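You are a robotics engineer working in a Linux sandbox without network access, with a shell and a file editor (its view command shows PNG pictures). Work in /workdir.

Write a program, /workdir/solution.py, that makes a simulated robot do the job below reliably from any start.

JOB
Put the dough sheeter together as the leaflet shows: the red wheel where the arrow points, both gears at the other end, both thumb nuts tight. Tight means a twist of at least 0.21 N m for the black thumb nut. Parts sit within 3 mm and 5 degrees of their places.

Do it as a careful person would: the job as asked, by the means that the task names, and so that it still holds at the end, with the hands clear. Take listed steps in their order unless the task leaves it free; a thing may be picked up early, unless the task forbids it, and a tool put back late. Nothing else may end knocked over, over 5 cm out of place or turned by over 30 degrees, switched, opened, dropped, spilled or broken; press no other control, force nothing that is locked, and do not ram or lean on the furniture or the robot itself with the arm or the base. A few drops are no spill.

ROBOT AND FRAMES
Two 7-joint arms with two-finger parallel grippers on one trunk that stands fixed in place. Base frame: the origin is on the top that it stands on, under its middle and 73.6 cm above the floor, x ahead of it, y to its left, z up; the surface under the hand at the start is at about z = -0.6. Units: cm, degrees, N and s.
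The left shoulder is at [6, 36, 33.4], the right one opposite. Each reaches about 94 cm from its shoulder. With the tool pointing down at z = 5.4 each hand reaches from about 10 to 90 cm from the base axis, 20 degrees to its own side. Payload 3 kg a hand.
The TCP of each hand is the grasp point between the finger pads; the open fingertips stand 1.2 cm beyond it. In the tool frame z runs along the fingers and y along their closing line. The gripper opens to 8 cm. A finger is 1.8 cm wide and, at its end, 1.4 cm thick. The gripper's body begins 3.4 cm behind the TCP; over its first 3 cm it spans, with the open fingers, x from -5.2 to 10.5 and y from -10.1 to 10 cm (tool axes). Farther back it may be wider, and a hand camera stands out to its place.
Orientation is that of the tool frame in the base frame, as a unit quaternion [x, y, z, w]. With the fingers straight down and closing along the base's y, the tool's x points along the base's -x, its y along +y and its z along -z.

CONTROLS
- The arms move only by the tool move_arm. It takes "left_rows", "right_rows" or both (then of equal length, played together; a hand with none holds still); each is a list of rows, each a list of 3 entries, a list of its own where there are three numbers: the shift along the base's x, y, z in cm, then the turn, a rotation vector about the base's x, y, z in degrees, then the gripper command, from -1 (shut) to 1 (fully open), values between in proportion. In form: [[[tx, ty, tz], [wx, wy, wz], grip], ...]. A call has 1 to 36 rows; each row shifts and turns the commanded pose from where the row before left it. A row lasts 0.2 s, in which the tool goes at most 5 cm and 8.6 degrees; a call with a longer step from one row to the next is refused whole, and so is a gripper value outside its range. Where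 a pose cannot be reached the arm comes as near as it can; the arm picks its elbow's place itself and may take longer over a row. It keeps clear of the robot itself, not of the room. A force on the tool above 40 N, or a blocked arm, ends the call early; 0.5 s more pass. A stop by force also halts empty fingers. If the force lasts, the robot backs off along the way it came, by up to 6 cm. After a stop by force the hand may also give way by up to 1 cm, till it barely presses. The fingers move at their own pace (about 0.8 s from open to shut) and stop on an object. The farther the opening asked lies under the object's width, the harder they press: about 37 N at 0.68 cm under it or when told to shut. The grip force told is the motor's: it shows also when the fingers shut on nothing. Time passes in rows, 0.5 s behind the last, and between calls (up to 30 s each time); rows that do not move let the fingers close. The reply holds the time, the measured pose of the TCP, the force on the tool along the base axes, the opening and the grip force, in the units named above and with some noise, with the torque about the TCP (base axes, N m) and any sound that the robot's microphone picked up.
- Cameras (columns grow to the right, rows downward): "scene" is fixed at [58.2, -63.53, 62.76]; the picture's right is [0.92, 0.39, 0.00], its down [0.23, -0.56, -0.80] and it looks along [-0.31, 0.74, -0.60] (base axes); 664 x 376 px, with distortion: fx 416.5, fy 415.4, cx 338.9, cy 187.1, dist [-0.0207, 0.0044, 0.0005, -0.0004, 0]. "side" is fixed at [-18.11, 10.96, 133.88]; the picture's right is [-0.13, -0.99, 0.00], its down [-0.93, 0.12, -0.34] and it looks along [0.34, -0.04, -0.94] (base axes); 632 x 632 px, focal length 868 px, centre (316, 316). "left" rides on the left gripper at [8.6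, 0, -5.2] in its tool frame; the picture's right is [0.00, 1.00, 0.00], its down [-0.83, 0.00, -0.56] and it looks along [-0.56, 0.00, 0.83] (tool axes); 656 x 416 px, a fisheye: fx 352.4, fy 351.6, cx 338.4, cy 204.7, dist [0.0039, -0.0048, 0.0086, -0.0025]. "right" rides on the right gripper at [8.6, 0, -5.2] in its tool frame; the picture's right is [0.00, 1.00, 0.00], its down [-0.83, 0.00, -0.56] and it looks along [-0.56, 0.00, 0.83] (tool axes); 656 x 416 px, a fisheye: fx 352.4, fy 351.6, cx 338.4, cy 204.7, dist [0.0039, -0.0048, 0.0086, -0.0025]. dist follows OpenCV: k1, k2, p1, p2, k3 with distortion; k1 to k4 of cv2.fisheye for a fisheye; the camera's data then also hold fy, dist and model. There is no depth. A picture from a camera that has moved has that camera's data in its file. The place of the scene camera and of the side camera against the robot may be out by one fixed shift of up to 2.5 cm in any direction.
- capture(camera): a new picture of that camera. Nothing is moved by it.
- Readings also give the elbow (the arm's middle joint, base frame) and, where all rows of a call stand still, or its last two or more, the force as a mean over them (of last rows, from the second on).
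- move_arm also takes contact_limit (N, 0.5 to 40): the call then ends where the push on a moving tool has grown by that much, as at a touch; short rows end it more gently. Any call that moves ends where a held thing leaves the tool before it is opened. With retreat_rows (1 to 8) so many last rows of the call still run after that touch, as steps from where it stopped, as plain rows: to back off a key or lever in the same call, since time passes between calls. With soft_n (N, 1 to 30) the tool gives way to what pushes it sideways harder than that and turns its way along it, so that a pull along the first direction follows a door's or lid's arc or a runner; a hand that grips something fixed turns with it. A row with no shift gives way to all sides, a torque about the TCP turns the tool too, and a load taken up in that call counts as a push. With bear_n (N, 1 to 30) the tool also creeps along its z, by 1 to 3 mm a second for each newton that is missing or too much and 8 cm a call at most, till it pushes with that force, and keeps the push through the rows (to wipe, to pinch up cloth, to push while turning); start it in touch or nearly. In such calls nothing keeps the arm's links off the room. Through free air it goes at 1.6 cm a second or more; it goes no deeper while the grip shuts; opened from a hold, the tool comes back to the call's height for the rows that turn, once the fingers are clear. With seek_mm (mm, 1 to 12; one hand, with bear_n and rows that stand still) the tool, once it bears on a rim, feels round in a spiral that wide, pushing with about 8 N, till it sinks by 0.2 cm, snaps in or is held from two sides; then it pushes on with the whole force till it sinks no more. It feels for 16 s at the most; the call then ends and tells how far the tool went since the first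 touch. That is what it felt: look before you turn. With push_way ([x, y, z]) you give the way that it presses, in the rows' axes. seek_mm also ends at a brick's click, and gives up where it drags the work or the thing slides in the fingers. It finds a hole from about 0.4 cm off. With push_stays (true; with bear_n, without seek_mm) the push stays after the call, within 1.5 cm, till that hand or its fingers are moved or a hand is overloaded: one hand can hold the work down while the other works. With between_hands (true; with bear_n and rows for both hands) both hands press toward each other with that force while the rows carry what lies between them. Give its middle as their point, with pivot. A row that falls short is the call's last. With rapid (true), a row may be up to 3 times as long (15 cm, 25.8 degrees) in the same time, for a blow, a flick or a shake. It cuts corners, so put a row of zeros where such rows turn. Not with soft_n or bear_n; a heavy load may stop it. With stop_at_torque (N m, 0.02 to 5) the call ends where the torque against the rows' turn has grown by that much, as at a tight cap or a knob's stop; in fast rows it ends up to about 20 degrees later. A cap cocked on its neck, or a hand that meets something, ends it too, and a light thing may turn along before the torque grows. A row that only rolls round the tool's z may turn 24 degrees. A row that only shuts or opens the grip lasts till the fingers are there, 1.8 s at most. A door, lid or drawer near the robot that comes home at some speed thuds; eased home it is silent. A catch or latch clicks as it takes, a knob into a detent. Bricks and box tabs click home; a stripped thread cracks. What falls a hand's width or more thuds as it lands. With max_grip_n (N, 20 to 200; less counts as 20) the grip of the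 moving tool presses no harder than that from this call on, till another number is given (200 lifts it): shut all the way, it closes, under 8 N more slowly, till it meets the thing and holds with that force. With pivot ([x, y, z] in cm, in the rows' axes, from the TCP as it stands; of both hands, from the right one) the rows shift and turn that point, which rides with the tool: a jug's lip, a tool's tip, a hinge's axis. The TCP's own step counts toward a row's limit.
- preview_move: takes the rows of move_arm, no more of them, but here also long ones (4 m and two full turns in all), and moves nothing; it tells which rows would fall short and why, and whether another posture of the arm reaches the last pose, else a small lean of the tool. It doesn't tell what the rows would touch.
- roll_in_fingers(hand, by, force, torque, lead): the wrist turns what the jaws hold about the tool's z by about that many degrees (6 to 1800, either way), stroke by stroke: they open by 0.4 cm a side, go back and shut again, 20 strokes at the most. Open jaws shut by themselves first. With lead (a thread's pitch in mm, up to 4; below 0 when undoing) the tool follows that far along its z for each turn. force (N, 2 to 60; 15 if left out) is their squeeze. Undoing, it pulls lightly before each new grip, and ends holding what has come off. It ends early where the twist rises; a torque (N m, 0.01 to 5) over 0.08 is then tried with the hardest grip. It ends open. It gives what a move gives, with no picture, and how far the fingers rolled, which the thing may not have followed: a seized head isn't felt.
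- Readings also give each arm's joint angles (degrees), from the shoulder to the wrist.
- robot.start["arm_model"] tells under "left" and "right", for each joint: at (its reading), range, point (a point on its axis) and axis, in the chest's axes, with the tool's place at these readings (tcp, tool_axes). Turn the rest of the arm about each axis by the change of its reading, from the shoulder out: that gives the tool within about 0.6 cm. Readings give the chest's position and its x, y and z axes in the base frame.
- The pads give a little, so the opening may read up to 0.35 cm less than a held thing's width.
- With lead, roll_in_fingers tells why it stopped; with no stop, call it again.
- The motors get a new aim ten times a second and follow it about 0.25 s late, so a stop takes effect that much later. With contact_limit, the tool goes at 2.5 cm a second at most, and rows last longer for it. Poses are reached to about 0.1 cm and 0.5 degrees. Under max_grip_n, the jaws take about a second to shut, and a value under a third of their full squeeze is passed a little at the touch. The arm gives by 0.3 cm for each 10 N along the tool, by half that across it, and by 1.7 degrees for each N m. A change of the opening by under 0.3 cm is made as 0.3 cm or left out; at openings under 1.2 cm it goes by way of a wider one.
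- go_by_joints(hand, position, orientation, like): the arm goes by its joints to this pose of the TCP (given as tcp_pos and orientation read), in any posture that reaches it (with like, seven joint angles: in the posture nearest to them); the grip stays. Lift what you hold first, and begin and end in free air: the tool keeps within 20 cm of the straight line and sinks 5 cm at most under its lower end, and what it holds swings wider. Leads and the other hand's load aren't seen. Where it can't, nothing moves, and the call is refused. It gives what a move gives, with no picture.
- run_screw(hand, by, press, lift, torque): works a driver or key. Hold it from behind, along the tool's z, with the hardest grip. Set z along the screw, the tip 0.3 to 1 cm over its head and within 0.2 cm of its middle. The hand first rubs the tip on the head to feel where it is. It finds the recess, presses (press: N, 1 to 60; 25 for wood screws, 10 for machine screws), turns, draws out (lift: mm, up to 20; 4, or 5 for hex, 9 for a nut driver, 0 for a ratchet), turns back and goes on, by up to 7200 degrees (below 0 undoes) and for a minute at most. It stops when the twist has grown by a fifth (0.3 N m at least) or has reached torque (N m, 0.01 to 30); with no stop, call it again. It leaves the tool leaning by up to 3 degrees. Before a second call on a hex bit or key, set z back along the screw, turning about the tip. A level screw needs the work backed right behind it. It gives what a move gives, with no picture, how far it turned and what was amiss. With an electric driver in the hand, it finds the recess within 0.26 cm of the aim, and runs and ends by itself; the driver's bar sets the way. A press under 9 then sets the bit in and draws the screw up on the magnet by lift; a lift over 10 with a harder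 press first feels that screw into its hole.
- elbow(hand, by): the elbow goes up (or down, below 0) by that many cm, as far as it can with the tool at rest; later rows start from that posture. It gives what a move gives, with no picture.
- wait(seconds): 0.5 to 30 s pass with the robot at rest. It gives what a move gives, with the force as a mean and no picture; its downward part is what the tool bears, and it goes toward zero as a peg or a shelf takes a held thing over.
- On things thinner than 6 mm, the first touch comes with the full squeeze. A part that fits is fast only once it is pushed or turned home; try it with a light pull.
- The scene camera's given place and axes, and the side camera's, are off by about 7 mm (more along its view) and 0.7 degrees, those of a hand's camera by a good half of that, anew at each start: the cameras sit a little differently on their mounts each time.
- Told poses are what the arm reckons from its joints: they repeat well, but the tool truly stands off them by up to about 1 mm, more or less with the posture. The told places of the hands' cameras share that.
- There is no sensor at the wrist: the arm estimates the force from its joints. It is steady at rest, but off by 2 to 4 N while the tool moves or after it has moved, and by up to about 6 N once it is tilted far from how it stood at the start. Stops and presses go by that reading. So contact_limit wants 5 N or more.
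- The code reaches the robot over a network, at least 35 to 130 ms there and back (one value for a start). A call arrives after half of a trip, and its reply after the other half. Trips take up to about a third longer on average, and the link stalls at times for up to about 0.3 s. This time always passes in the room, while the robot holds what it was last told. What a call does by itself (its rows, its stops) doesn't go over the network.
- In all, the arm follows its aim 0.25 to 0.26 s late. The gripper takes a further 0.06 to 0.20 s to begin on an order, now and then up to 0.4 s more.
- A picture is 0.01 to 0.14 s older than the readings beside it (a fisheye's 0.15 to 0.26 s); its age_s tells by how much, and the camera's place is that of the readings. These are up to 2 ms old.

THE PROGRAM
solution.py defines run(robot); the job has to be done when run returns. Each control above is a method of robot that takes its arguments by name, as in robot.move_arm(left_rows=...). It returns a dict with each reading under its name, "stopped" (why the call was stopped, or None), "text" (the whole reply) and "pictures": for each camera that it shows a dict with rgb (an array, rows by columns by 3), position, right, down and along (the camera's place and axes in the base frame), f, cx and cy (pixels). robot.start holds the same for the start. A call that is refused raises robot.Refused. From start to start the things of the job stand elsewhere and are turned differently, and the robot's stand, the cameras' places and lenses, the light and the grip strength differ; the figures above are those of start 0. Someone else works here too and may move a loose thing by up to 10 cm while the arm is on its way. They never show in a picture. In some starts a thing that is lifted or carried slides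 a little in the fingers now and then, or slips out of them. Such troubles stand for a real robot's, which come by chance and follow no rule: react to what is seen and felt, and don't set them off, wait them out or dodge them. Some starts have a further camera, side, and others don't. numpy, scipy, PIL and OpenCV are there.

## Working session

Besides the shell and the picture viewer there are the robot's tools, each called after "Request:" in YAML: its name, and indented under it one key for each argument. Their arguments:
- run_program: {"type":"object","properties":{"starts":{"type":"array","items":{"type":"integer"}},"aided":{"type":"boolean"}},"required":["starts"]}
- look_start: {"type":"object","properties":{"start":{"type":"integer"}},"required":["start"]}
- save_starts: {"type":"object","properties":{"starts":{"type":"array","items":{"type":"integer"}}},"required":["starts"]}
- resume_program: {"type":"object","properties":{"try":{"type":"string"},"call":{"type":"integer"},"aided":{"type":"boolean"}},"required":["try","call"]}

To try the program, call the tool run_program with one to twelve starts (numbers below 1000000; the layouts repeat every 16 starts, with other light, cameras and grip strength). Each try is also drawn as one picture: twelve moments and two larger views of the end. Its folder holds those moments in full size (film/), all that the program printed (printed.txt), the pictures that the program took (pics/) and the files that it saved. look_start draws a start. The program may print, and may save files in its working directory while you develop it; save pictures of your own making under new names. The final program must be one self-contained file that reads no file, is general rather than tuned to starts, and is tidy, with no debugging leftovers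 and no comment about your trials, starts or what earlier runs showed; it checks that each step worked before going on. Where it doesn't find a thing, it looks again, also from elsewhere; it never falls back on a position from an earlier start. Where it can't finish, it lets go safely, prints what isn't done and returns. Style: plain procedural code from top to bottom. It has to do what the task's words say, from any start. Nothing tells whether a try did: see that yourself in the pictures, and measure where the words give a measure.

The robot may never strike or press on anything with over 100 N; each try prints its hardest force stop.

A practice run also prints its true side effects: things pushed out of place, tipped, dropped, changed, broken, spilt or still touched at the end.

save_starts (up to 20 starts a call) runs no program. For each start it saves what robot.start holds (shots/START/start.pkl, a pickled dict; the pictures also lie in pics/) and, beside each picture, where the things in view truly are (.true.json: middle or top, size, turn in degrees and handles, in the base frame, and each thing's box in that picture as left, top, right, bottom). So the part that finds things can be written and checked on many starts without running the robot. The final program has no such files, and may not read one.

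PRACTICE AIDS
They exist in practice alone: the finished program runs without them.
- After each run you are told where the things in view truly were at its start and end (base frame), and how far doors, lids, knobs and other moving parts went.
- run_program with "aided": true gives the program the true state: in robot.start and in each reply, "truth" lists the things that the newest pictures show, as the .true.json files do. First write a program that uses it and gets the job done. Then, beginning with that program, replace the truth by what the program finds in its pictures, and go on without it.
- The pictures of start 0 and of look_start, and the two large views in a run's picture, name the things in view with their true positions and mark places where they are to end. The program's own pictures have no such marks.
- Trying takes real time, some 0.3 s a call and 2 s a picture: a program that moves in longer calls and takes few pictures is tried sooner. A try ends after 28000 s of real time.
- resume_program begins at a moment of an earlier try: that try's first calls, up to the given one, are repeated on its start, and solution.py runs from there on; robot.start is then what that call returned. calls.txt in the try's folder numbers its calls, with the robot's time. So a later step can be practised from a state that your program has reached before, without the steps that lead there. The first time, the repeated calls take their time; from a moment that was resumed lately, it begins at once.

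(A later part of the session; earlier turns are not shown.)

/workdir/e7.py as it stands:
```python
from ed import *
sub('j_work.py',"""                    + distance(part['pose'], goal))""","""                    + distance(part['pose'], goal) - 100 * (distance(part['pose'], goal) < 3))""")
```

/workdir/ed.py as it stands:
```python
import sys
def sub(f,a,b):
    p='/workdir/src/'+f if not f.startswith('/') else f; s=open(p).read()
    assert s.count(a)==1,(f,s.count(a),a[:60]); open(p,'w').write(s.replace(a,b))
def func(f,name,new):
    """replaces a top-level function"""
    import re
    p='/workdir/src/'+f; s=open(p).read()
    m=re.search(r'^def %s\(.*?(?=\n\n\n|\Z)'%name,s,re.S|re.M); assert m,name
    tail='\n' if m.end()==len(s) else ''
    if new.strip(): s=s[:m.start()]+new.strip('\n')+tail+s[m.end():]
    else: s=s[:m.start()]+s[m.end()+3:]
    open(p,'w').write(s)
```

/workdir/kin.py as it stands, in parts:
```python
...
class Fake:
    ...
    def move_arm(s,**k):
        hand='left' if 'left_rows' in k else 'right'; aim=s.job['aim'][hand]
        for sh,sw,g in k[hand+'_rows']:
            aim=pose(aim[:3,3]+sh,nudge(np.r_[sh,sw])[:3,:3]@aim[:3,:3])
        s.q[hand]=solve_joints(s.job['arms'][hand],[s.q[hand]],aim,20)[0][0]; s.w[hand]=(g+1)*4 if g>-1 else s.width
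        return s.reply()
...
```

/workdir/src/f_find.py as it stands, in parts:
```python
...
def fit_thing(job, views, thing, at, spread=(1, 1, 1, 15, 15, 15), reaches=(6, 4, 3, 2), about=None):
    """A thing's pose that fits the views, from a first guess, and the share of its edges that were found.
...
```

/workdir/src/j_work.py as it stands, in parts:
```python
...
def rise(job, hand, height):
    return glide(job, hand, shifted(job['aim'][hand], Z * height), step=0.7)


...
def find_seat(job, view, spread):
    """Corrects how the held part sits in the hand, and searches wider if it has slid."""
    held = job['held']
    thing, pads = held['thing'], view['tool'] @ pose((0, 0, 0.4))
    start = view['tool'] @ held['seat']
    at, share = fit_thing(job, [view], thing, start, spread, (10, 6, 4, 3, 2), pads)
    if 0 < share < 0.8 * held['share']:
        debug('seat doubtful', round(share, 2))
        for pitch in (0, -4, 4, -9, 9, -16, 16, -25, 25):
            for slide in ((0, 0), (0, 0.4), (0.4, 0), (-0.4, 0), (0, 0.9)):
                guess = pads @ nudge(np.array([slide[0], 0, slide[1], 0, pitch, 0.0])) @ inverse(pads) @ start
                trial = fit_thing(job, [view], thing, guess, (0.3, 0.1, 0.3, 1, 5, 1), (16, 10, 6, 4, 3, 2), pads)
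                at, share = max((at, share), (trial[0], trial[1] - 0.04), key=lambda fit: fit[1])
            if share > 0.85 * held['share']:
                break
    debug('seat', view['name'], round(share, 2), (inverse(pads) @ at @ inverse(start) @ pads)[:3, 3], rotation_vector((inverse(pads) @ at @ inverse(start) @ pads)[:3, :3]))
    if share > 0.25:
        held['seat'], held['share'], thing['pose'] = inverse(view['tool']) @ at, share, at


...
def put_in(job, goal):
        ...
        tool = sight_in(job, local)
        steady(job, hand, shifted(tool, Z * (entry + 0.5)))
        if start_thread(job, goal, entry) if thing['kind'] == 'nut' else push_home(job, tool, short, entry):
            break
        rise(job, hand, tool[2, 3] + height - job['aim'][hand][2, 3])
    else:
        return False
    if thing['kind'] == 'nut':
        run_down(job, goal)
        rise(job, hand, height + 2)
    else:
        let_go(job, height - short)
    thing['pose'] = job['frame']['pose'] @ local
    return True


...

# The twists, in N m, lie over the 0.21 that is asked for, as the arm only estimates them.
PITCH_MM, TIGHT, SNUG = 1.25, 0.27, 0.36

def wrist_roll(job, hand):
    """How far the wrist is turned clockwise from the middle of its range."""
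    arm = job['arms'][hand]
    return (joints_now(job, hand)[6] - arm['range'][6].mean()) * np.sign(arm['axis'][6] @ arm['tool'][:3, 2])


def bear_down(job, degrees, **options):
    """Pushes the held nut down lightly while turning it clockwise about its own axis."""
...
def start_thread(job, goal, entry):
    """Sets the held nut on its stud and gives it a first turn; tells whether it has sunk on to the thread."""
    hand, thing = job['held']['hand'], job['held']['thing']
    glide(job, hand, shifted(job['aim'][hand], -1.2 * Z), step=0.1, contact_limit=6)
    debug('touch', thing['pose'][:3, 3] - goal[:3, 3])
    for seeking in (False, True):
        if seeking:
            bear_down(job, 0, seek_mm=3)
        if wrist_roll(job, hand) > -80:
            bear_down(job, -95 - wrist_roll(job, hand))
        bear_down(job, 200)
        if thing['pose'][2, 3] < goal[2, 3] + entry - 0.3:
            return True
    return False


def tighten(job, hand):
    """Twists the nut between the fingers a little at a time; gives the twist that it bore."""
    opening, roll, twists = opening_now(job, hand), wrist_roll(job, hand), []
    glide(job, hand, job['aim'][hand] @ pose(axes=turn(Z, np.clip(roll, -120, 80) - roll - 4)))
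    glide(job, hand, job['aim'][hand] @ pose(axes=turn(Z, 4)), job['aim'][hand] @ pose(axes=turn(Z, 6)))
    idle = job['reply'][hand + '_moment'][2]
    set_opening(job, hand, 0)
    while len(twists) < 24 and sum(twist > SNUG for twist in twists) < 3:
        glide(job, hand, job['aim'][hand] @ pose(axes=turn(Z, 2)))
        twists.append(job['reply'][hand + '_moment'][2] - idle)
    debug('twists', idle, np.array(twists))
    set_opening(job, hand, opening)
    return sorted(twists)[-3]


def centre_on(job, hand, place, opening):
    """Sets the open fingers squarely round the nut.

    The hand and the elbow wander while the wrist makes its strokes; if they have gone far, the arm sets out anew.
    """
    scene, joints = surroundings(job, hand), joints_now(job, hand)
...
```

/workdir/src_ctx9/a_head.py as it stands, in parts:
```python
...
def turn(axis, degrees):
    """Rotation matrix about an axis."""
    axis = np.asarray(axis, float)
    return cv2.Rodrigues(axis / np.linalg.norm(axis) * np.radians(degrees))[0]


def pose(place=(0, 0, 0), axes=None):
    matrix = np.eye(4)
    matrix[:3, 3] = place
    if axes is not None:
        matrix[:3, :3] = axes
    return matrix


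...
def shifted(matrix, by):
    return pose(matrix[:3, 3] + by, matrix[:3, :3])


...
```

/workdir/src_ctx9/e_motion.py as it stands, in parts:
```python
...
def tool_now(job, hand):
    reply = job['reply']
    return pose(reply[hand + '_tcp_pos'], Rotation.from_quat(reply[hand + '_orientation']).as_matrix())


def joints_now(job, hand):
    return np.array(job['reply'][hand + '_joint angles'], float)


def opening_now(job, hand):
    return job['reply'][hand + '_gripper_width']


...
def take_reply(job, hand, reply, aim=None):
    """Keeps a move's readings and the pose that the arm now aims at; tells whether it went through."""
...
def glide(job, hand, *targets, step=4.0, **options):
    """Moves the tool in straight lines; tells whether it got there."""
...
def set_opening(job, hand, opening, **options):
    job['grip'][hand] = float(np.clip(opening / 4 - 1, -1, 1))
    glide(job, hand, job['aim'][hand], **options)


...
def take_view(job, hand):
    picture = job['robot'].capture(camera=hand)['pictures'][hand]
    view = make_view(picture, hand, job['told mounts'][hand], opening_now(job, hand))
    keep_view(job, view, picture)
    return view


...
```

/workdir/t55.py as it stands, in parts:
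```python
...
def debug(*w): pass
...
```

```bash
cd /workdir && cat > e8.py <<'EOF'
from ed import *
sub('j_work.py','''# The twists, in N m, lie over the 0.21 that is asked for, as the arm only estimates them.
PITCH_MM, TIGHT, SNUG = 1.25, 0.27, 0.36''','''PITCH_MM = 1.25
# Twists in N m: the one asked for, and with margins for the arm's estimate, where rolling and where tightening ends.
TIGHT, FIRM, SNUG = 0.21, 0.27, 0.36''')
func('j_work.py','tighten','''
def tighten(job, hand):
    """Twists the nut between the fingers a little at a time; gives the twist that it bore, or None if it is gone."""
    opening, roll, twists = opening_now(job, hand), wrist_roll(job, hand), []
    glide(job, hand, job['aim'][hand] @ pose(axes=turn(Z, np.clip(roll, -120, 20) - roll - 4)))
    glide(job, hand, job['aim'][hand] @ pose(axes=turn(Z, 4)), job['aim'][hand] @ pose(axes=turn(Z, 6)))
    idle = job['reply'][hand + '_moment'][2]
    set_opening(job, hand, 0)
    while opening_now(job, hand) > opening / 2 and len(twists) < 24 and sum(twist > SNUG for twist in twists) < 3:
        glide(job, hand, job['aim'][hand] @ pose(axes=turn(Z, 2)))
        twists.append(job['reply'][hand + '_moment'][2] - idle)
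    debug('twists', idle, np.array(twists))
    borne = sorted(twists)[-3] if len(twists) >= 3 else None
    if borne is not None and TIGHT < borne <= SNUG:
        # The pads slip round the nut; they bite harder in a brisk turn.
        take_reply(job, hand, job['robot'].move_arm(**{hand + '_rows': [[[0, 0, 0], [0, 0, -20], -1]] * 3}))
        debug('brisk', job['reply'][hand + '_moment'], job['reply'][hand + '_wrist_force'])
    set_opening(job, hand, opening)
    return borne
''')
func('j_work.py','run_down','''
def nut_height(job, hand, thing, goal, reckoned):
    """How far over its place a picture shows the nut on its stud, or else what was reckoned."""
    view = take_view(job, hand)
    at, share = max((fit_thing(job, [view], thing, shifted(goal, Z * guess), (0.05, 0.05, 0.3, 0.3, 0.3, 0.01), (10, 7, 5, 3, 2))
                     for guess in (reckoned, 0, 0.3, 0.6)), key=lambda fit: fit[1])
    debug('nut height', view['name'], round(reckoned, 2), round(share, 2), at[:3, 3] - goal[:3, 3])
    return max(0, at[2, 3] - goal[2, 3] if share > 0.33 else reckoned)


def run_down(job, goal):
    """Screws the nut that the hand has started down on to the bridge, till two twists in a row find it tight."""
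    held, job['held'] = job['held'], None
    hand, thing, opening = held['hand'], held['thing'], held['opening'] + 1
    over, proofs = max(0.6, thing['pose'][2, 3] - goal[2, 3]), 0
    set_opening(job, hand, opening)
    for _ in range(18):
        if not centre_on(job, hand, goal[:3, 3] + Z * (over + 1), opening):
            continue
        degrees = min(720, 200 + 3600 * over / PITCH_MM)
        take_reply(job, hand, job['robot'].roll_in_fingers(hand=hand, by=degrees, force=18, torque=FIRM, lead=PITCH_MM))
        job['grip'][hand] = opening_now(job, hand) / 4 - 1
        resisted = 'twist' in (job['reply']['stopped'] or '')
        debug('rolled', round(degrees), job['reply']['fingers rolled'], job['reply']['stopped'], tool_now(job, hand)[:3, 3] - goal[:3, 3], opening_now(job, hand), joints_now(job, hand))
        over = nut_height(job, hand, thing, goal, over - job['reply']['fingers rolled'] * PITCH_MM / 3600)
        if over < (0.35 if resisted else 0.01) and centre_on(job, hand, goal[:3, 3] + Z * (over + 1), opening):
            twist = tighten(job, hand)
            proofs = proofs + 1 + resisted if twist and twist > TIGHT else 0
            if proofs >= 2 or twist is None:
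                return
    rise(job, hand, 6)
    raise RuntimeError('a thumb nut does not come tight')
''')
sub('j_work.py',"""        bear_down(job, 200)
""","""        bear_down(job, 200)
        find_seat(job, take_view(job, hand), (0.1, 0.1, 0.4, 1, 1, 1))
""")
sub('j_work.py',"(-0.4, 0), (0, 0.9)):","(-0.4, 0), (0, 0.9), (0, -0.4), (0, -0.9)):")
EOF
python3 e8.py; ./lg.sh 029_start19 'plan |put in|push \(|seated\?|laid|slip|no plan|drag|no route|doubtful|!' 170 | head -30;  ./lg.sh 029_start27 'plan |put in|seated\?|laid|slip|no plan|drag|no route|doubtful|crowding' 170; ./lg.sh 029_start25 'plan |put in|push \(|seated|laid|slip|no plan|drag|no route|doubtful|take .* False|!' 170
```

```text
[ 177   31] plan wheel roller left exact 9.7 tilt 18 [-0.76  0.    0.  ] 6.0 9.0 0
[ 200   31] put in wheel roller height 16.5 entry 8.78 short 0 tilt 5 [ 49.21  -8.64   0.   148.84   5.76  36.12 -45.34]
[ 221   31]   ! push_home glide left  12 (left hand): CL [34.65  1.97  5.21] off [ 0.03 -0.01  0.29] 0.5 F [3.0, 1.3, -3.6] w 4.03
[ 221   31] push (0, 0) [ 0.   -0.05  0.13] [3.0, 1.3, -3.6] [-0.23, 0.14, 0.14] v028
[ 242   34] plan block left exact 8.4 tilt 10 [ 0.   -0.15  0.84] 4.3 7.5 0
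[ 256   35]   ! rise glide left  5 (left hand): the held thing left the tool [39.87 28.36  6.75] off [-0.05  0.02 -3.33] 0.1 F [1.8, 0.2, -1.0] w 0.0
[ 281   38] plan block left exact 8.7 tilt 10 [ 0.   -0.15  0.84] 4.3 7.5 0
[ 300   39] put in block height 12.0 entry 6.61 short 2.393403330776576 tilt 10 [ 41.42  -9.46   0.   149.74   9.27  47.63  34.64]
[ 314   39] push (0, 0) [-0.04  0.02  2.34] [1.7, 0.9, -2.1] [-0.42, 0.06, 0.14] v046
[ 330   42] no route right [ 78.1  13.2   2.9 133.1  20.6  44.  -30.1] [ 12.92  53.25  80.   133.11 -65.93  59.14 106.14]
[ 335   43] plan block right exact 10.6 tilt 10 [ 0.   -0.15  0.84] 4.3 13.5 0
[ 363   45] put in block height 12.0 entry 6.61 short 2.4099815775134408 tilt 11 [  28.72  -13.65   20.    157.54   -6.9    28.26 -125.62]
[ 378   46] push (0, 0) [0.06 0.05 2.4 ] [4.8, 1.6, 2.3] [-0.26, 0.2, -0.12] v056
[ 394   47] plan plain roller left exact 3.7 tilt 0 [-0.76  0.    0.  ] 6.0 7.5 0
[ 413   48] put in plain roller height 10.5 entry 4.45 short 0 tilt 0 [ 49.92  -5.11   0.   146.61  -0.04  38.66 -40.32]
[ 429   48] push (0, 0) [0.03 0.01 0.06] [0.2, 1.5, 3.8] [0.05, -0.07, 0.45] v066
[ 447   50] plan block right exact 15.6 tilt 20 [-0.    0.82  0.93] 4.3 19.5 0
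[ 475   50] put in block height 7.5 entry 2.29 short 0.7648846162399396 tilt 20 [ 40.19   4.9   20.   136.38 -35.08  33.76  88.67]
[ 487   50] push (0, 0) [0.04 0.03 0.79] [1.3, 1.7, -0.7] [-0.07, 0.09, -0.27] v076
[ 509   53] plan block left exact 10.8 tilt 20 [ 0.   -0.39  1.08] 4.3 7.5 0
[ 528   53] put in block height 7.5 entry 2.29 short 0.7814628629768043 tilt 20 [ 50.6   10.89   0.   123.56  18.17  59.96  38.86]
[ 540   53] push (0, 0) [-0.06  0.06  0.88] [2.3, 1.4, -1.3] [-0.27, 0.17, 0.28] v088
[ 556   55] plan bridge left exact 6.1 tilt 10 [-0.16  0.    2.66] 3.4 9.0 0
[ 576   56] put in bridge height 4.5 entry 2.1 short 0 tilt 10 [ 49.76  -6.66   0.   150.91  13.72  28.65 -51.99]
[ 577   56] seat doubtful 0.42
[ 586   56] push (0, 0) [ 0.01 -0.02 -0.01] [2.5, 0.9, 0.3] [-0.47, 0.29, 0.17] v098
[ 603   57] plan nut right exact 5.9 tilt 0 [0.   0.   1.15] 4.9 7.5 0
[ 619   58] put in nut height 4.5 entry 1.31 short 0 tilt 1 [ 59.31   5.93   0.   132.53  -0.99  41.46  90.06]
[ 629   58]   ! start_thread glide right  12 (right hand): CL [32.61  8.56 16.32] off [0.06 0.01 0.19] 0.4 F [0.6, 0.2, 3.1] w 2.91
[ 778   58]   ! put_in run_down right the twist at the wrist rose to the torque asked for [32.67  8.54 15.35] off [0. 0. 0.] 0.0 F [0.1, 2.1, 1.8] w 4.61
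[ 186   38] crowding [('bridge', array([44.58, 12.37,  0.8 ]))]
[ 197   40] plan bridge left shift 8.7 tilt 6 [0.  0.  2.6] 8.0 7.5 0
[ 223   40] laid [ 40.   -21.    -0.05] [-0.02  0.04 -0.07]
[ 228   42] crowding []
[ 244   45] plan wheel roller left shift 7.3 tilt 20 [1.46 0.   0.  ] 5.9 10.5 0
[ 276   54] no route left [ 45.9  19.4  39.8 136.6 -61.3  16.7 -65.3] [46.21 53.82 20.   72.64 -7.3  55.77 92.5 ]
[ 287   54] laid [  6.32 -18.42   3.18] [ 0.03 -0.01 -0.04]
[ 294   56] no route left [ 46.3  19.8  39.3 136.3 -62.1  16.6 -64.7] [ 43.46   5.01  40.   133.78  -5.16  42.78 -62.75]
[ 296   58] no route left [ 46.3  19.8  39.3 136.3 -62.1  16.6 -64.7] [ 63.44   4.08  20.   133.82  -2.48  42.67 -64.69]
[ 299   61] no route left [ 46.3  19.8  39.3 136.3 -62.1  16.6 -64.7] [ 51.83   6.26  20.   140.33  83.41  36.25  99.86]
[ 302   64] no route left [ 46.3  19.8  39.3 136.3 -62.1  16.6 -64.7] [ 32.19   7.62  40.   140.43  81.72  33.86 100.27]
[ 304   67] no route left [ 46.3  19.8  39.3 136.3 -62.1  16.6 -64.7] [ 48.65  21.11  20.   119.58  50.99  55.18 102.55]
[ 320   69] plan wheel roller left shift 8.8 tilt 15 [3.64 0.   0.  ] 5.9 10.5 0
[ 356   72] laid [ 40.   -31.     2.87] [-0.09 -0.04 -0.14]
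[ 370   73] plan wheel roller left exact 6.9 tilt 10 [-0.73  0.    0.  ] 5.9 7.5 0
[ 391   74] put in wheel roller height 15.0 entry 8.44 short 0 tilt 5 [ 48.14  -5.92   0.   148.19   5.66  34.69 -49.1 ]
[ 444   77] plan block right exact 20.5 tilt 30 [ 0.   -0.96  0.77] 4.2 10.5 0
[ 466   78] put in block height 10.5 entry 6.36 short 2.2013468450422966 tilt 31 [ 48.    20.75   0.   112.21  24.48  69.67  37.55]
[ 496   80] plan block right exact 8.0 tilt 0 [0.   0.   0.85] 4.2 7.5 0
[ 516   81] put in block height 12.0 entry 6.36 short 3.6734282509150082 tilt 0 [  46.34   -9.29    0.    151.05   -0.59   38.51 -130.19]
[ 544   84] plan plain roller left exact 3.6 tilt 0 [-0.73  0.    0.  ] 5.9 7.5 0
[ 562   84] put in plain roller height 10.5 entry 4.28 short 0 tilt 0 [ 68.57  -4.63 -20.   145.97  -2.33  38.38 -42.43]
[ 595   87] plan block right shift 4.6 tilt 10 [-0.17  0.    0.98] 4.7 13.5 0
[ 631   89] laid [ 44.   -29.     1.02] [-0.03  0.03 -0.05]
[ 644   91] plan block right exact 15.8 tilt 20 [-0.    0.82  0.93] 4.2 15.0 0
[ 671   91] put in block height 7.5 entry 2.2 short 0.7414484573288826 tilt 20 [ 59.41   6.09   0.   134.84 -32.51  34.2   88.22]
[ 702   93] plan block right exact 6.0 tilt 0 [0.   0.   1.15] 4.2 7.5 0
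[ 719   93] put in block height 7.5 entry 2.2 short 0.4135298632015951 tilt 0 [  46.25   -9.3     0.    151.32   -0.53   37.76 -130.74]
[ 744   95] plan bridge right exact 5.5 tilt 0 [-0.   0.   2.6] 3.3 7.5 0
[ 763   95] put in bridge height 4.5 entry 2.02 short 0 tilt 0 [ 51.89   0.24   0.   140.62  -0.49  39.27 -35.04]
[ 788   97] plan nut right exact 6.6 tilt 0 [0.   0.   1.14] 4.8 7.5 0
[ 804   97] put in nut height 4.5 entry 1.26 short 0 tilt 0 [ 58.05   7.37   0.   131.11   0.03  41.61 -29.21]
[ 955   99] plan nut left exact 7.6 tilt 12 [0.   0.   1.14] 4.8 7.5 0
[ 979  100] put in nut height 4.5 entry 1.26 short 0 tilt 1 [  53.04    6.77    0.    131.7     0.82   42.11 -180.34]
[1154  102] plan plate right exact 10.8 tilt 10 [ 5.26 -1.91  2.44] 2.5 9.0 0
[1174  103] put in plate height 10.5 entry 0.64 short 0 tilt 10 [  58.09  -15.08    0.    159.64  -17.31   31.87 -104.65]
[1202  104] plan plate left exact 7.1 tilt 10 [ 5.26 -0.16  2.44] 2.5 7.5 0
[1220  105] put in plate height 10.5 entry 0.64 short 0 tilt 10 [  37.82    1.88    0.    137.1     7.75   49.28 -150.35]
[ 152   32] plan wheel roller left exact 6.9 tilt 7 [-0.75  0.    0.  ] 6.0 7.5 0
[ 172   33] put in wheel roller height 15.0 entry 8.73 short 0 tilt 5 [ 45.04 -20.28   0.   164.09   5.6   32.35 -43.86]
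[ 192   33]   ! push_home glide left  12 (left hand): CL [31.37  9.95  4.89] off [-0.02  0.02  0.31] 0.3 F [-2.5, -1.2, -1.9] w 4.0
[ 193   33] push (0, 0) [-0.01 -0.03  0.17] [-2.5, -1.2, -1.9] [0.26, -0.02, -0.11] v028
[ 206   33] seated ['v029', 'v030'] 0.52 [-0.03 -0.25  0.1 ] 0.3
[ 226   37] plan block right exact 12.8 tilt 10 [ 0.   -0.59  0.76] 3.5 9.0 0
[ 236   38] take right False [-0.53 -0.03  2.93]
[ 263   42] plan block right exact 8.2 tilt 0 [0.   0.   0.85] 4.3 7.5 0
[ 285   42] put in block height 12.0 entry 6.58 short 3.8665265805030966 tilt 0 [ 64.97  15.6    0.   119.19  -0.12  45.27  59.39]
[ 299   43] push (0, 0) [-0.07 -0.05  3.85] [-4.1, -1.0, 1.8] [-0.32, 0.17, 0.15] v046
[ 307   43] seated ['v047', 'v048'] 0.55 [0.02 0.07 0.07] 0.12
[ 316   45] plan block right exact 25.2 tilt 20 [ 0.   -0.82  0.93] 3.0 12.0 0
[ 345   46] put in block height 12.0 entry 6.58 short 2.3750783049035196 tilt 18 [  37.61   -6.05   20.    151.22  -28.92   25.68 -102.7 ]
[ 360   46] push (0, 0) [-0.04  0.04  2.48] [-2.6, 0.5, 5.1] [-0.5, -0.1, -0.24] v056
[ 368   46] seated ['v057', 'v058'] 0.5 [-0.03  0.06 -0.05] 0.13
[ 376   48] plan plain roller left exact 3.6 tilt 0 [-0.75  0.    0.  ] 6.0 7.5 0
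[ 393   48] put in plain roller height 10.5 entry 4.42 short 0 tilt 0 [ 45.61 -18.57   0.   161.69  -0.15  36.71 -38.49]
[ 408   48]   ! push_home glide left  26 (left hand): CL [31.38 10.01  9.14] off [0.05 0.01 0.42] 0.3 F [-0.7, -1.0, -2.5] w 4.0
[ 409   48] push (0, 0) [ 0.02 -0.04  0.12] [-0.7, -1.0, -2.5] [0.08, -0.15, 0.1] v066
[ 416   48] seated ['v067', 'v068'] 0.62 [ 0.06 -0.03  0.06] 0.11
[ 426   50] plan block right exact 21.3 tilt 30 [-0.    0.19  1.22] 4.3 19.5 0
[ 448   50] put in block height 7.5 entry 2.27 short 1.062343067844489 tilt 31 [  57.78   25.      0.    103.6    24.79   73.02 -139.88]
[ 461   50] push (0, 0) [-0.07  0.01  1.05] [-2.7, -2.6, 2.0] [-0.13, -0.04, 0.35] v076
[ 468   51] seated ['v077', 'v078'] 0.55 [ 0.07 -0.04 -0.  ] 0.14
[ 477   52] plan block left exact 6.6 tilt 0 [0.   0.   1.15] 4.3 15.0 0
[ 502   52] put in block height 7.5 entry 2.27 short 0.47089479224491004 tilt 0 [ 52.2   -7.55   0.   149.86   0.02  37.76  57.49]
[ 513   52] push (0, 0) [-0.   -0.01  0.46] [-0.4, -0.4, -0.7] [0.16, -0.25, 0.1] v086
[ 520   53] seated ['v087', 'v088'] 0.54 [-0.03  0.01  0.05] 0.07
[ 528   55] plan bridge left exact 9.7 tilt 20 [0.31 0.   2.61] 3.4 7.5 0
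[ 549   56] put in bridge height 4.5 entry 2.09 short 0 tilt 20 [ 50.98  -8.6    0.   148.63 -13.02  57.38 -24.95]
[ 561   56] push (0, 0) [-0.01 -0.06 -0.01] [-2.5, -0.1, 4.5] [0.15, 0.23, 0.1] v096
[ 568   56] seated ['v097', 'v098'] 0.51 [-0.02 -0.14 -0.11] 0.22
[ 578   57] plan nut right exact 5.7 tilt 0 [0.   0.   1.15] 4.9 7.5 0
[ 603   58] put in nut height 4.5 entry 1.31 short 0 tilt 0 [ 47.18  15.28  20.   121.32  -6.99  44.8   55.7 ]
[ 616   58]   ! start_thread glide right  7 (right hand): CL [28.59 16.68 16.41] off [ 0.01 -0.02  0.91] 0.2 F [0.6, -1.9, 1.8] w 2.88
[ 755   58]   ! put_in run_down right the twist at the wrist rose to the torque asked for [28.54 16.45 15.15] off [0. 0. 0.] 0.0 F [1.0, -1.5, 0.5] w 4.61
[ 775   59] seated ['v109', 'v110'] 0.57 [0.1  0.03 0.12] 0.19
[ 784   60] plan nut right exact 6.0 tilt 0 [0.   0.   1.15] 4.9 7.5 0
[ 805   60] put in nut height 4.5 entry 1.31 short 0 tilt 0 [ 53.72   0.34   0.   140.83  -0.06  38.95  77.93]
[ 816   60]   ! start_thread glide right  9 (right hand): CL [34.2   2.41 16.29] off [ 0.08 -0.05  0.69] 0.3 F [-1.0, -0.7, 1.5] w 2.88
[ 971   60]   ! put_in run_down right the twist at the wrist rose to the torque asked for [34.13  2.39 14.92] off [0. 0. 0.] 0.0 F [1.3, -1.5, 0.4] w 4.5
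[ 987   61] seated ['v121', 'v122'] 0.61 [ 0.03  0.06 -0.02] 0.08
[ 998   62] plan plate left exact 7.3 tilt 10 [ 5.45 -0.16  2.5 ] 2.5 7.5 0
[1016   62] put in plate height 12.0 entry 0.66 short 0 tilt 11 [ 60.81 -17.87   0.   160.18 -17.45  34.99  80.51]
[1029   63]   ! push_home glide left  6 (left hand): CL [25.85  3.2   9.14] off [-0.09 -0.1   0.82] 0.4 F [-0.1, -1.1, -0.8] w 0.43
[1030   63] push (0, 0) [-0.08 -0.11  0.65] [-0.1, -1.1, -0.8] [0.14, 0.02, 0.11] v130
[1034   63]   ! push_home glide left  5 (left hand): CL [26.16  3.32  9.38] off [0.1  0.   1.06] 0.5 F [-1.3, -0.7, 0.2] w 0.43
[1035   63] push (0, 0.12) [0.23 0.01 0.89] [-1.3, -0.7, 0.2] [0.07, -0.03, 0.01] v131
[1039   63]   ! push_home glide left  7 (left hand): CL [25.8   3.35  8.74] off [-0.02  0.06  0.42] 0.4 F [-1.2, -1.4, 0.3] w 0.43
[1040   63] push (0, -0.12) [-0.13  0.04  0.25] [-1.2, -1.4, 0.3] [0.12, -0.09, -0.14] v132
[1047   63] seated ['v133', 'v134'] 0.66 [-0.01  0.02  0.09] 0.14
[1055   64] plan plate right exact 7.2 tilt 10 [ 5.45 -0.16  2.5 ] 2.5 7.5 0
[1074   64] put in plate height 12.0 entry 0.66 short 0 tilt 10 [  56.87   20.05    0.    109.96    9.76   56.18 -134.22]
[1089   65] push (0, 0) [-0.02  0.07  0.17] [-3.1, -3.3, 11.5] [-0.33, 0.22, 0.11] v142
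[1098   65] seated ['v143', 'v144'] 0.63 [-0.05  0.08  0.06] 0.15
[1125   67] seated ['v151', 'v152'] 0.6 [ 0.07  0.11 -0.1 ] 0.18
[1132   67] seated ['v153', 'v154'] 0.53 [-0.01  0.14  0.39] 0.43
[1142   69] seated ['v153', 'v154', 'v155', 'v156'] 0.53 [-0.    0.25  0.12] 0.36
[1142   69] seated? 0.53 [-0.    0.25  0.12] 0.36
```

```bash
cd /workdir && ls && cat build.sh && wc -l src/*.py && cat dbg.py
```

```text
__pycache__
build.sh
cal0.pkl
dbg.py
dev.py
e1.py
e2.py
e3.py
e4.py
e5.py
e6.py
e7.py
e8.py
ed.py
fake.py
frames.pkl
kin.py
lg.sh
lib0.py
mont.py
off.py
pics
pk.py
rooms.pkl
rs.py
runs
rv.py
shots
solution.py
src
src_ctx4
src_ctx5
src_ctx6
src_ctx7
src_ctx8
src_ctx9
start0
sv.py
t1.py
t10.py
t11.py
t12.py
t13.py
t14.py
t15.py
t16.py
t17.py
t18.py
t19.py
t2.py
t20.py
t21.py
t22.py
t23.py
t24.py
t25.py
t26.py
t27.py
t28.py
t29.py
t3.py
t30.py
t31.py
t32.py
t33.py
t34.py
t35.py
t36.py
t37.py
t38.py
t39.py
t4.py
t40.py
t41.py
t42.py
t43.py
t44.py
t45.py
t46.py
t47.py
t48.py
t49.py
t5.py
t50.py
t51.py
t52.py
t53.py
t54.py
t55.py
t56.py
t6.py
t7.py
t8.py
t9.py
t_survey.py
test_go.py
tr.py
v
x_clear.py
x_guard.py
x_guard2.py
x_nut.py
x_nut2.py
x_nut3.py
x_nut4.py
x_nut5.py
#!/bin/bash
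# build.sh [extra files]: src/*.py + dbg.py + extras -> solution.py
cd /workdir; cat src/*.py dbg.py "$@" > solution.py; python3 -m py_compile solution.py && echo built $(wc -l < solution.py)
    79 src/a_head.py
   115 src/b_models.py
   216 src/c_edges.py
   102 src/d_arm.py
   328 src/e_motion.py
   224 src/f_find.py
   137 src/g_room.py
   118 src/h_parts.py
   453 src/i_a_grips.py
   186 src/i_sight.py
   410 src/j_work.py
   109 src/k_run.py
  2477 total


import resource as _resource, sys as _sys, pickle as _pickle, time as _time, os as _os
np.set_printoptions(precision=2, suppress=True, linewidth=200)
_T0 = _time.time()
RESUME = None
_LAST = {}


def debug(*words):
    with open('log.txt', 'a') as out:
        print('[%4.0f %4.0f]' % (_time.time() - _T0, _time.process_time()), *words, file=out)


def keep_view(job, view, picture):
    job['count'] = job.get('count', 0) + 1
    view['name'] = 'v%03d' % job['count']
    small = dict(picture)
    small['rgb'] = cv2.imencode('.png', picture['rgb'])[1]
    _pickle.dump((small, view['hand'], job['told mounts'][view['hand']], view['opening'], job['reply']['clock'],
                  {h: joints_now(job, h) for h in HANDS}), open(view['name'] + '.pkl', 'wb'))
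    _pickle.dump(_state(job), open('s' + view['name'][1:] + '.pkl', 'wb'))


def _state(job):
    state = {k: v for k, v in job.items() if k not in ('robot', 'views', 'frame views', 'body gauge', 'finger gauge', 'grips', 'reply', 'hand points', 'robot points')}
    state['reply'] = {k: v for k, v in job['reply'].items() if k != 'pictures'}
    return state


def checkpoint(job):
    job['mark'] = job.get('mark', 0) + 1
    job['reply'] = job['robot'].wait(seconds=0.5)
    debug('== checkpoint', job['mark'], 'step', sum(t['placed'] for t in job['things']), 'clock', job['reply']['clock'], 'MB', _resource.getrusage(0).ru_maxrss // 1024)
    _pickle.dump(_state(job), open('c%02d.pkl' % job['mark'], 'wb'))


_begin, _learn, _stock, _arrow, _clear = begin, learn_the_room, take_stock, follow_the_arrow, clear_the_frame


def begin(robot):
    if RESUME is None:
        return _begin(robot)
    job = {'tried': [], 'vain': [], 'done': 0, **_pickle.loads(RESUME)}
    for thing in job['things']:
        thing.setdefault('tries', 0)
        if thing['kind'] in MODELS:
            thing['model'] = MODELS[thing['kind']]
    if 'step' in job:
        job['done'] = job.pop('step')
    job.update({'robot': robot, 'views': [], 'hand points': group_points(HAND_BODY, 2.2), 'robot points': group_points(ROBOT_FIXED + KEEP_CLEAR, 1.0),
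                'body gauge': make_gauge(HAND_BODY, (-6.3, 0, -20.1), (12.1, 11.6, -2.2)),
                'finger gauge': make_gauge([(pose(), finger_solids(0)[3:])], (-2.2, -1.2, -4.5), (2.3, 3.8, 2.4))})
    job['grips'] = {kind: make_grips(job, kind) for kind in KINDS}
    return job


def learn_the_room(job):
    RESUME or _learn(job)


def take_stock(job):
    RESUME or _stock(job)


def follow_the_arrow(job):
    RESUME or _arrow(job)


def clear_the_frame(job):
    any(t['placed'] for t in job['things']) or _clear(job)


def debug_move(job, hand, through, aim):
    if not through:
        now, r = tool_now(job, hand), job['reply']
        debug('  !', _sys._getframe(3).f_code.co_name, _sys._getframe(2).f_code.co_name, hand, (r['stopped'] or 'short')[:110], now[:3, 3], 'off', now[:3, 3] - aim[:3, 3], round(angle_between(now, aim), 1), 'F', r[hand + '_wrist_force'], 'w', r[hand + '_gripper_width'])
    for line in job['reply']['text'].split('\n'):
        if 'sound' in line or 'heard' in line or 'thud' in line or 'crack' in line:
            debug('  sound:', line[:150])


_run = run


def run(robot):
    _run(robot)
    robot.capture(camera='scene')


def debug_route(job, hand, goal, route):
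    if not route:
        debug('no route', hand, joints_now(job, hand), goal)
```

```bash
cd /workdir && cp -r src src_ctx10 && ./build.sh && cat lg.sh
```

```text
built 2570
#!/bin/bash
# lg.sh run [pattern]: short log
sed 's/stopped in row//; s/the force on the tool changed by as much as was asked; the commanded pose now[^[]*/CL /; s/; the commanded pose is now the measured one//' /workdir/runs/$1/log.txt | grep -vE "  neighbour" | awk '{k=$0; sub(/^\[[^]]*\] */,"",k); split(k,w," "); n=(w[1]==p)?n+1:1; p=w[1]; if(!(p=="cramped" && n>2)) print}' | grep -E "${2:-.}" | cut -c1-${3:-200}
```

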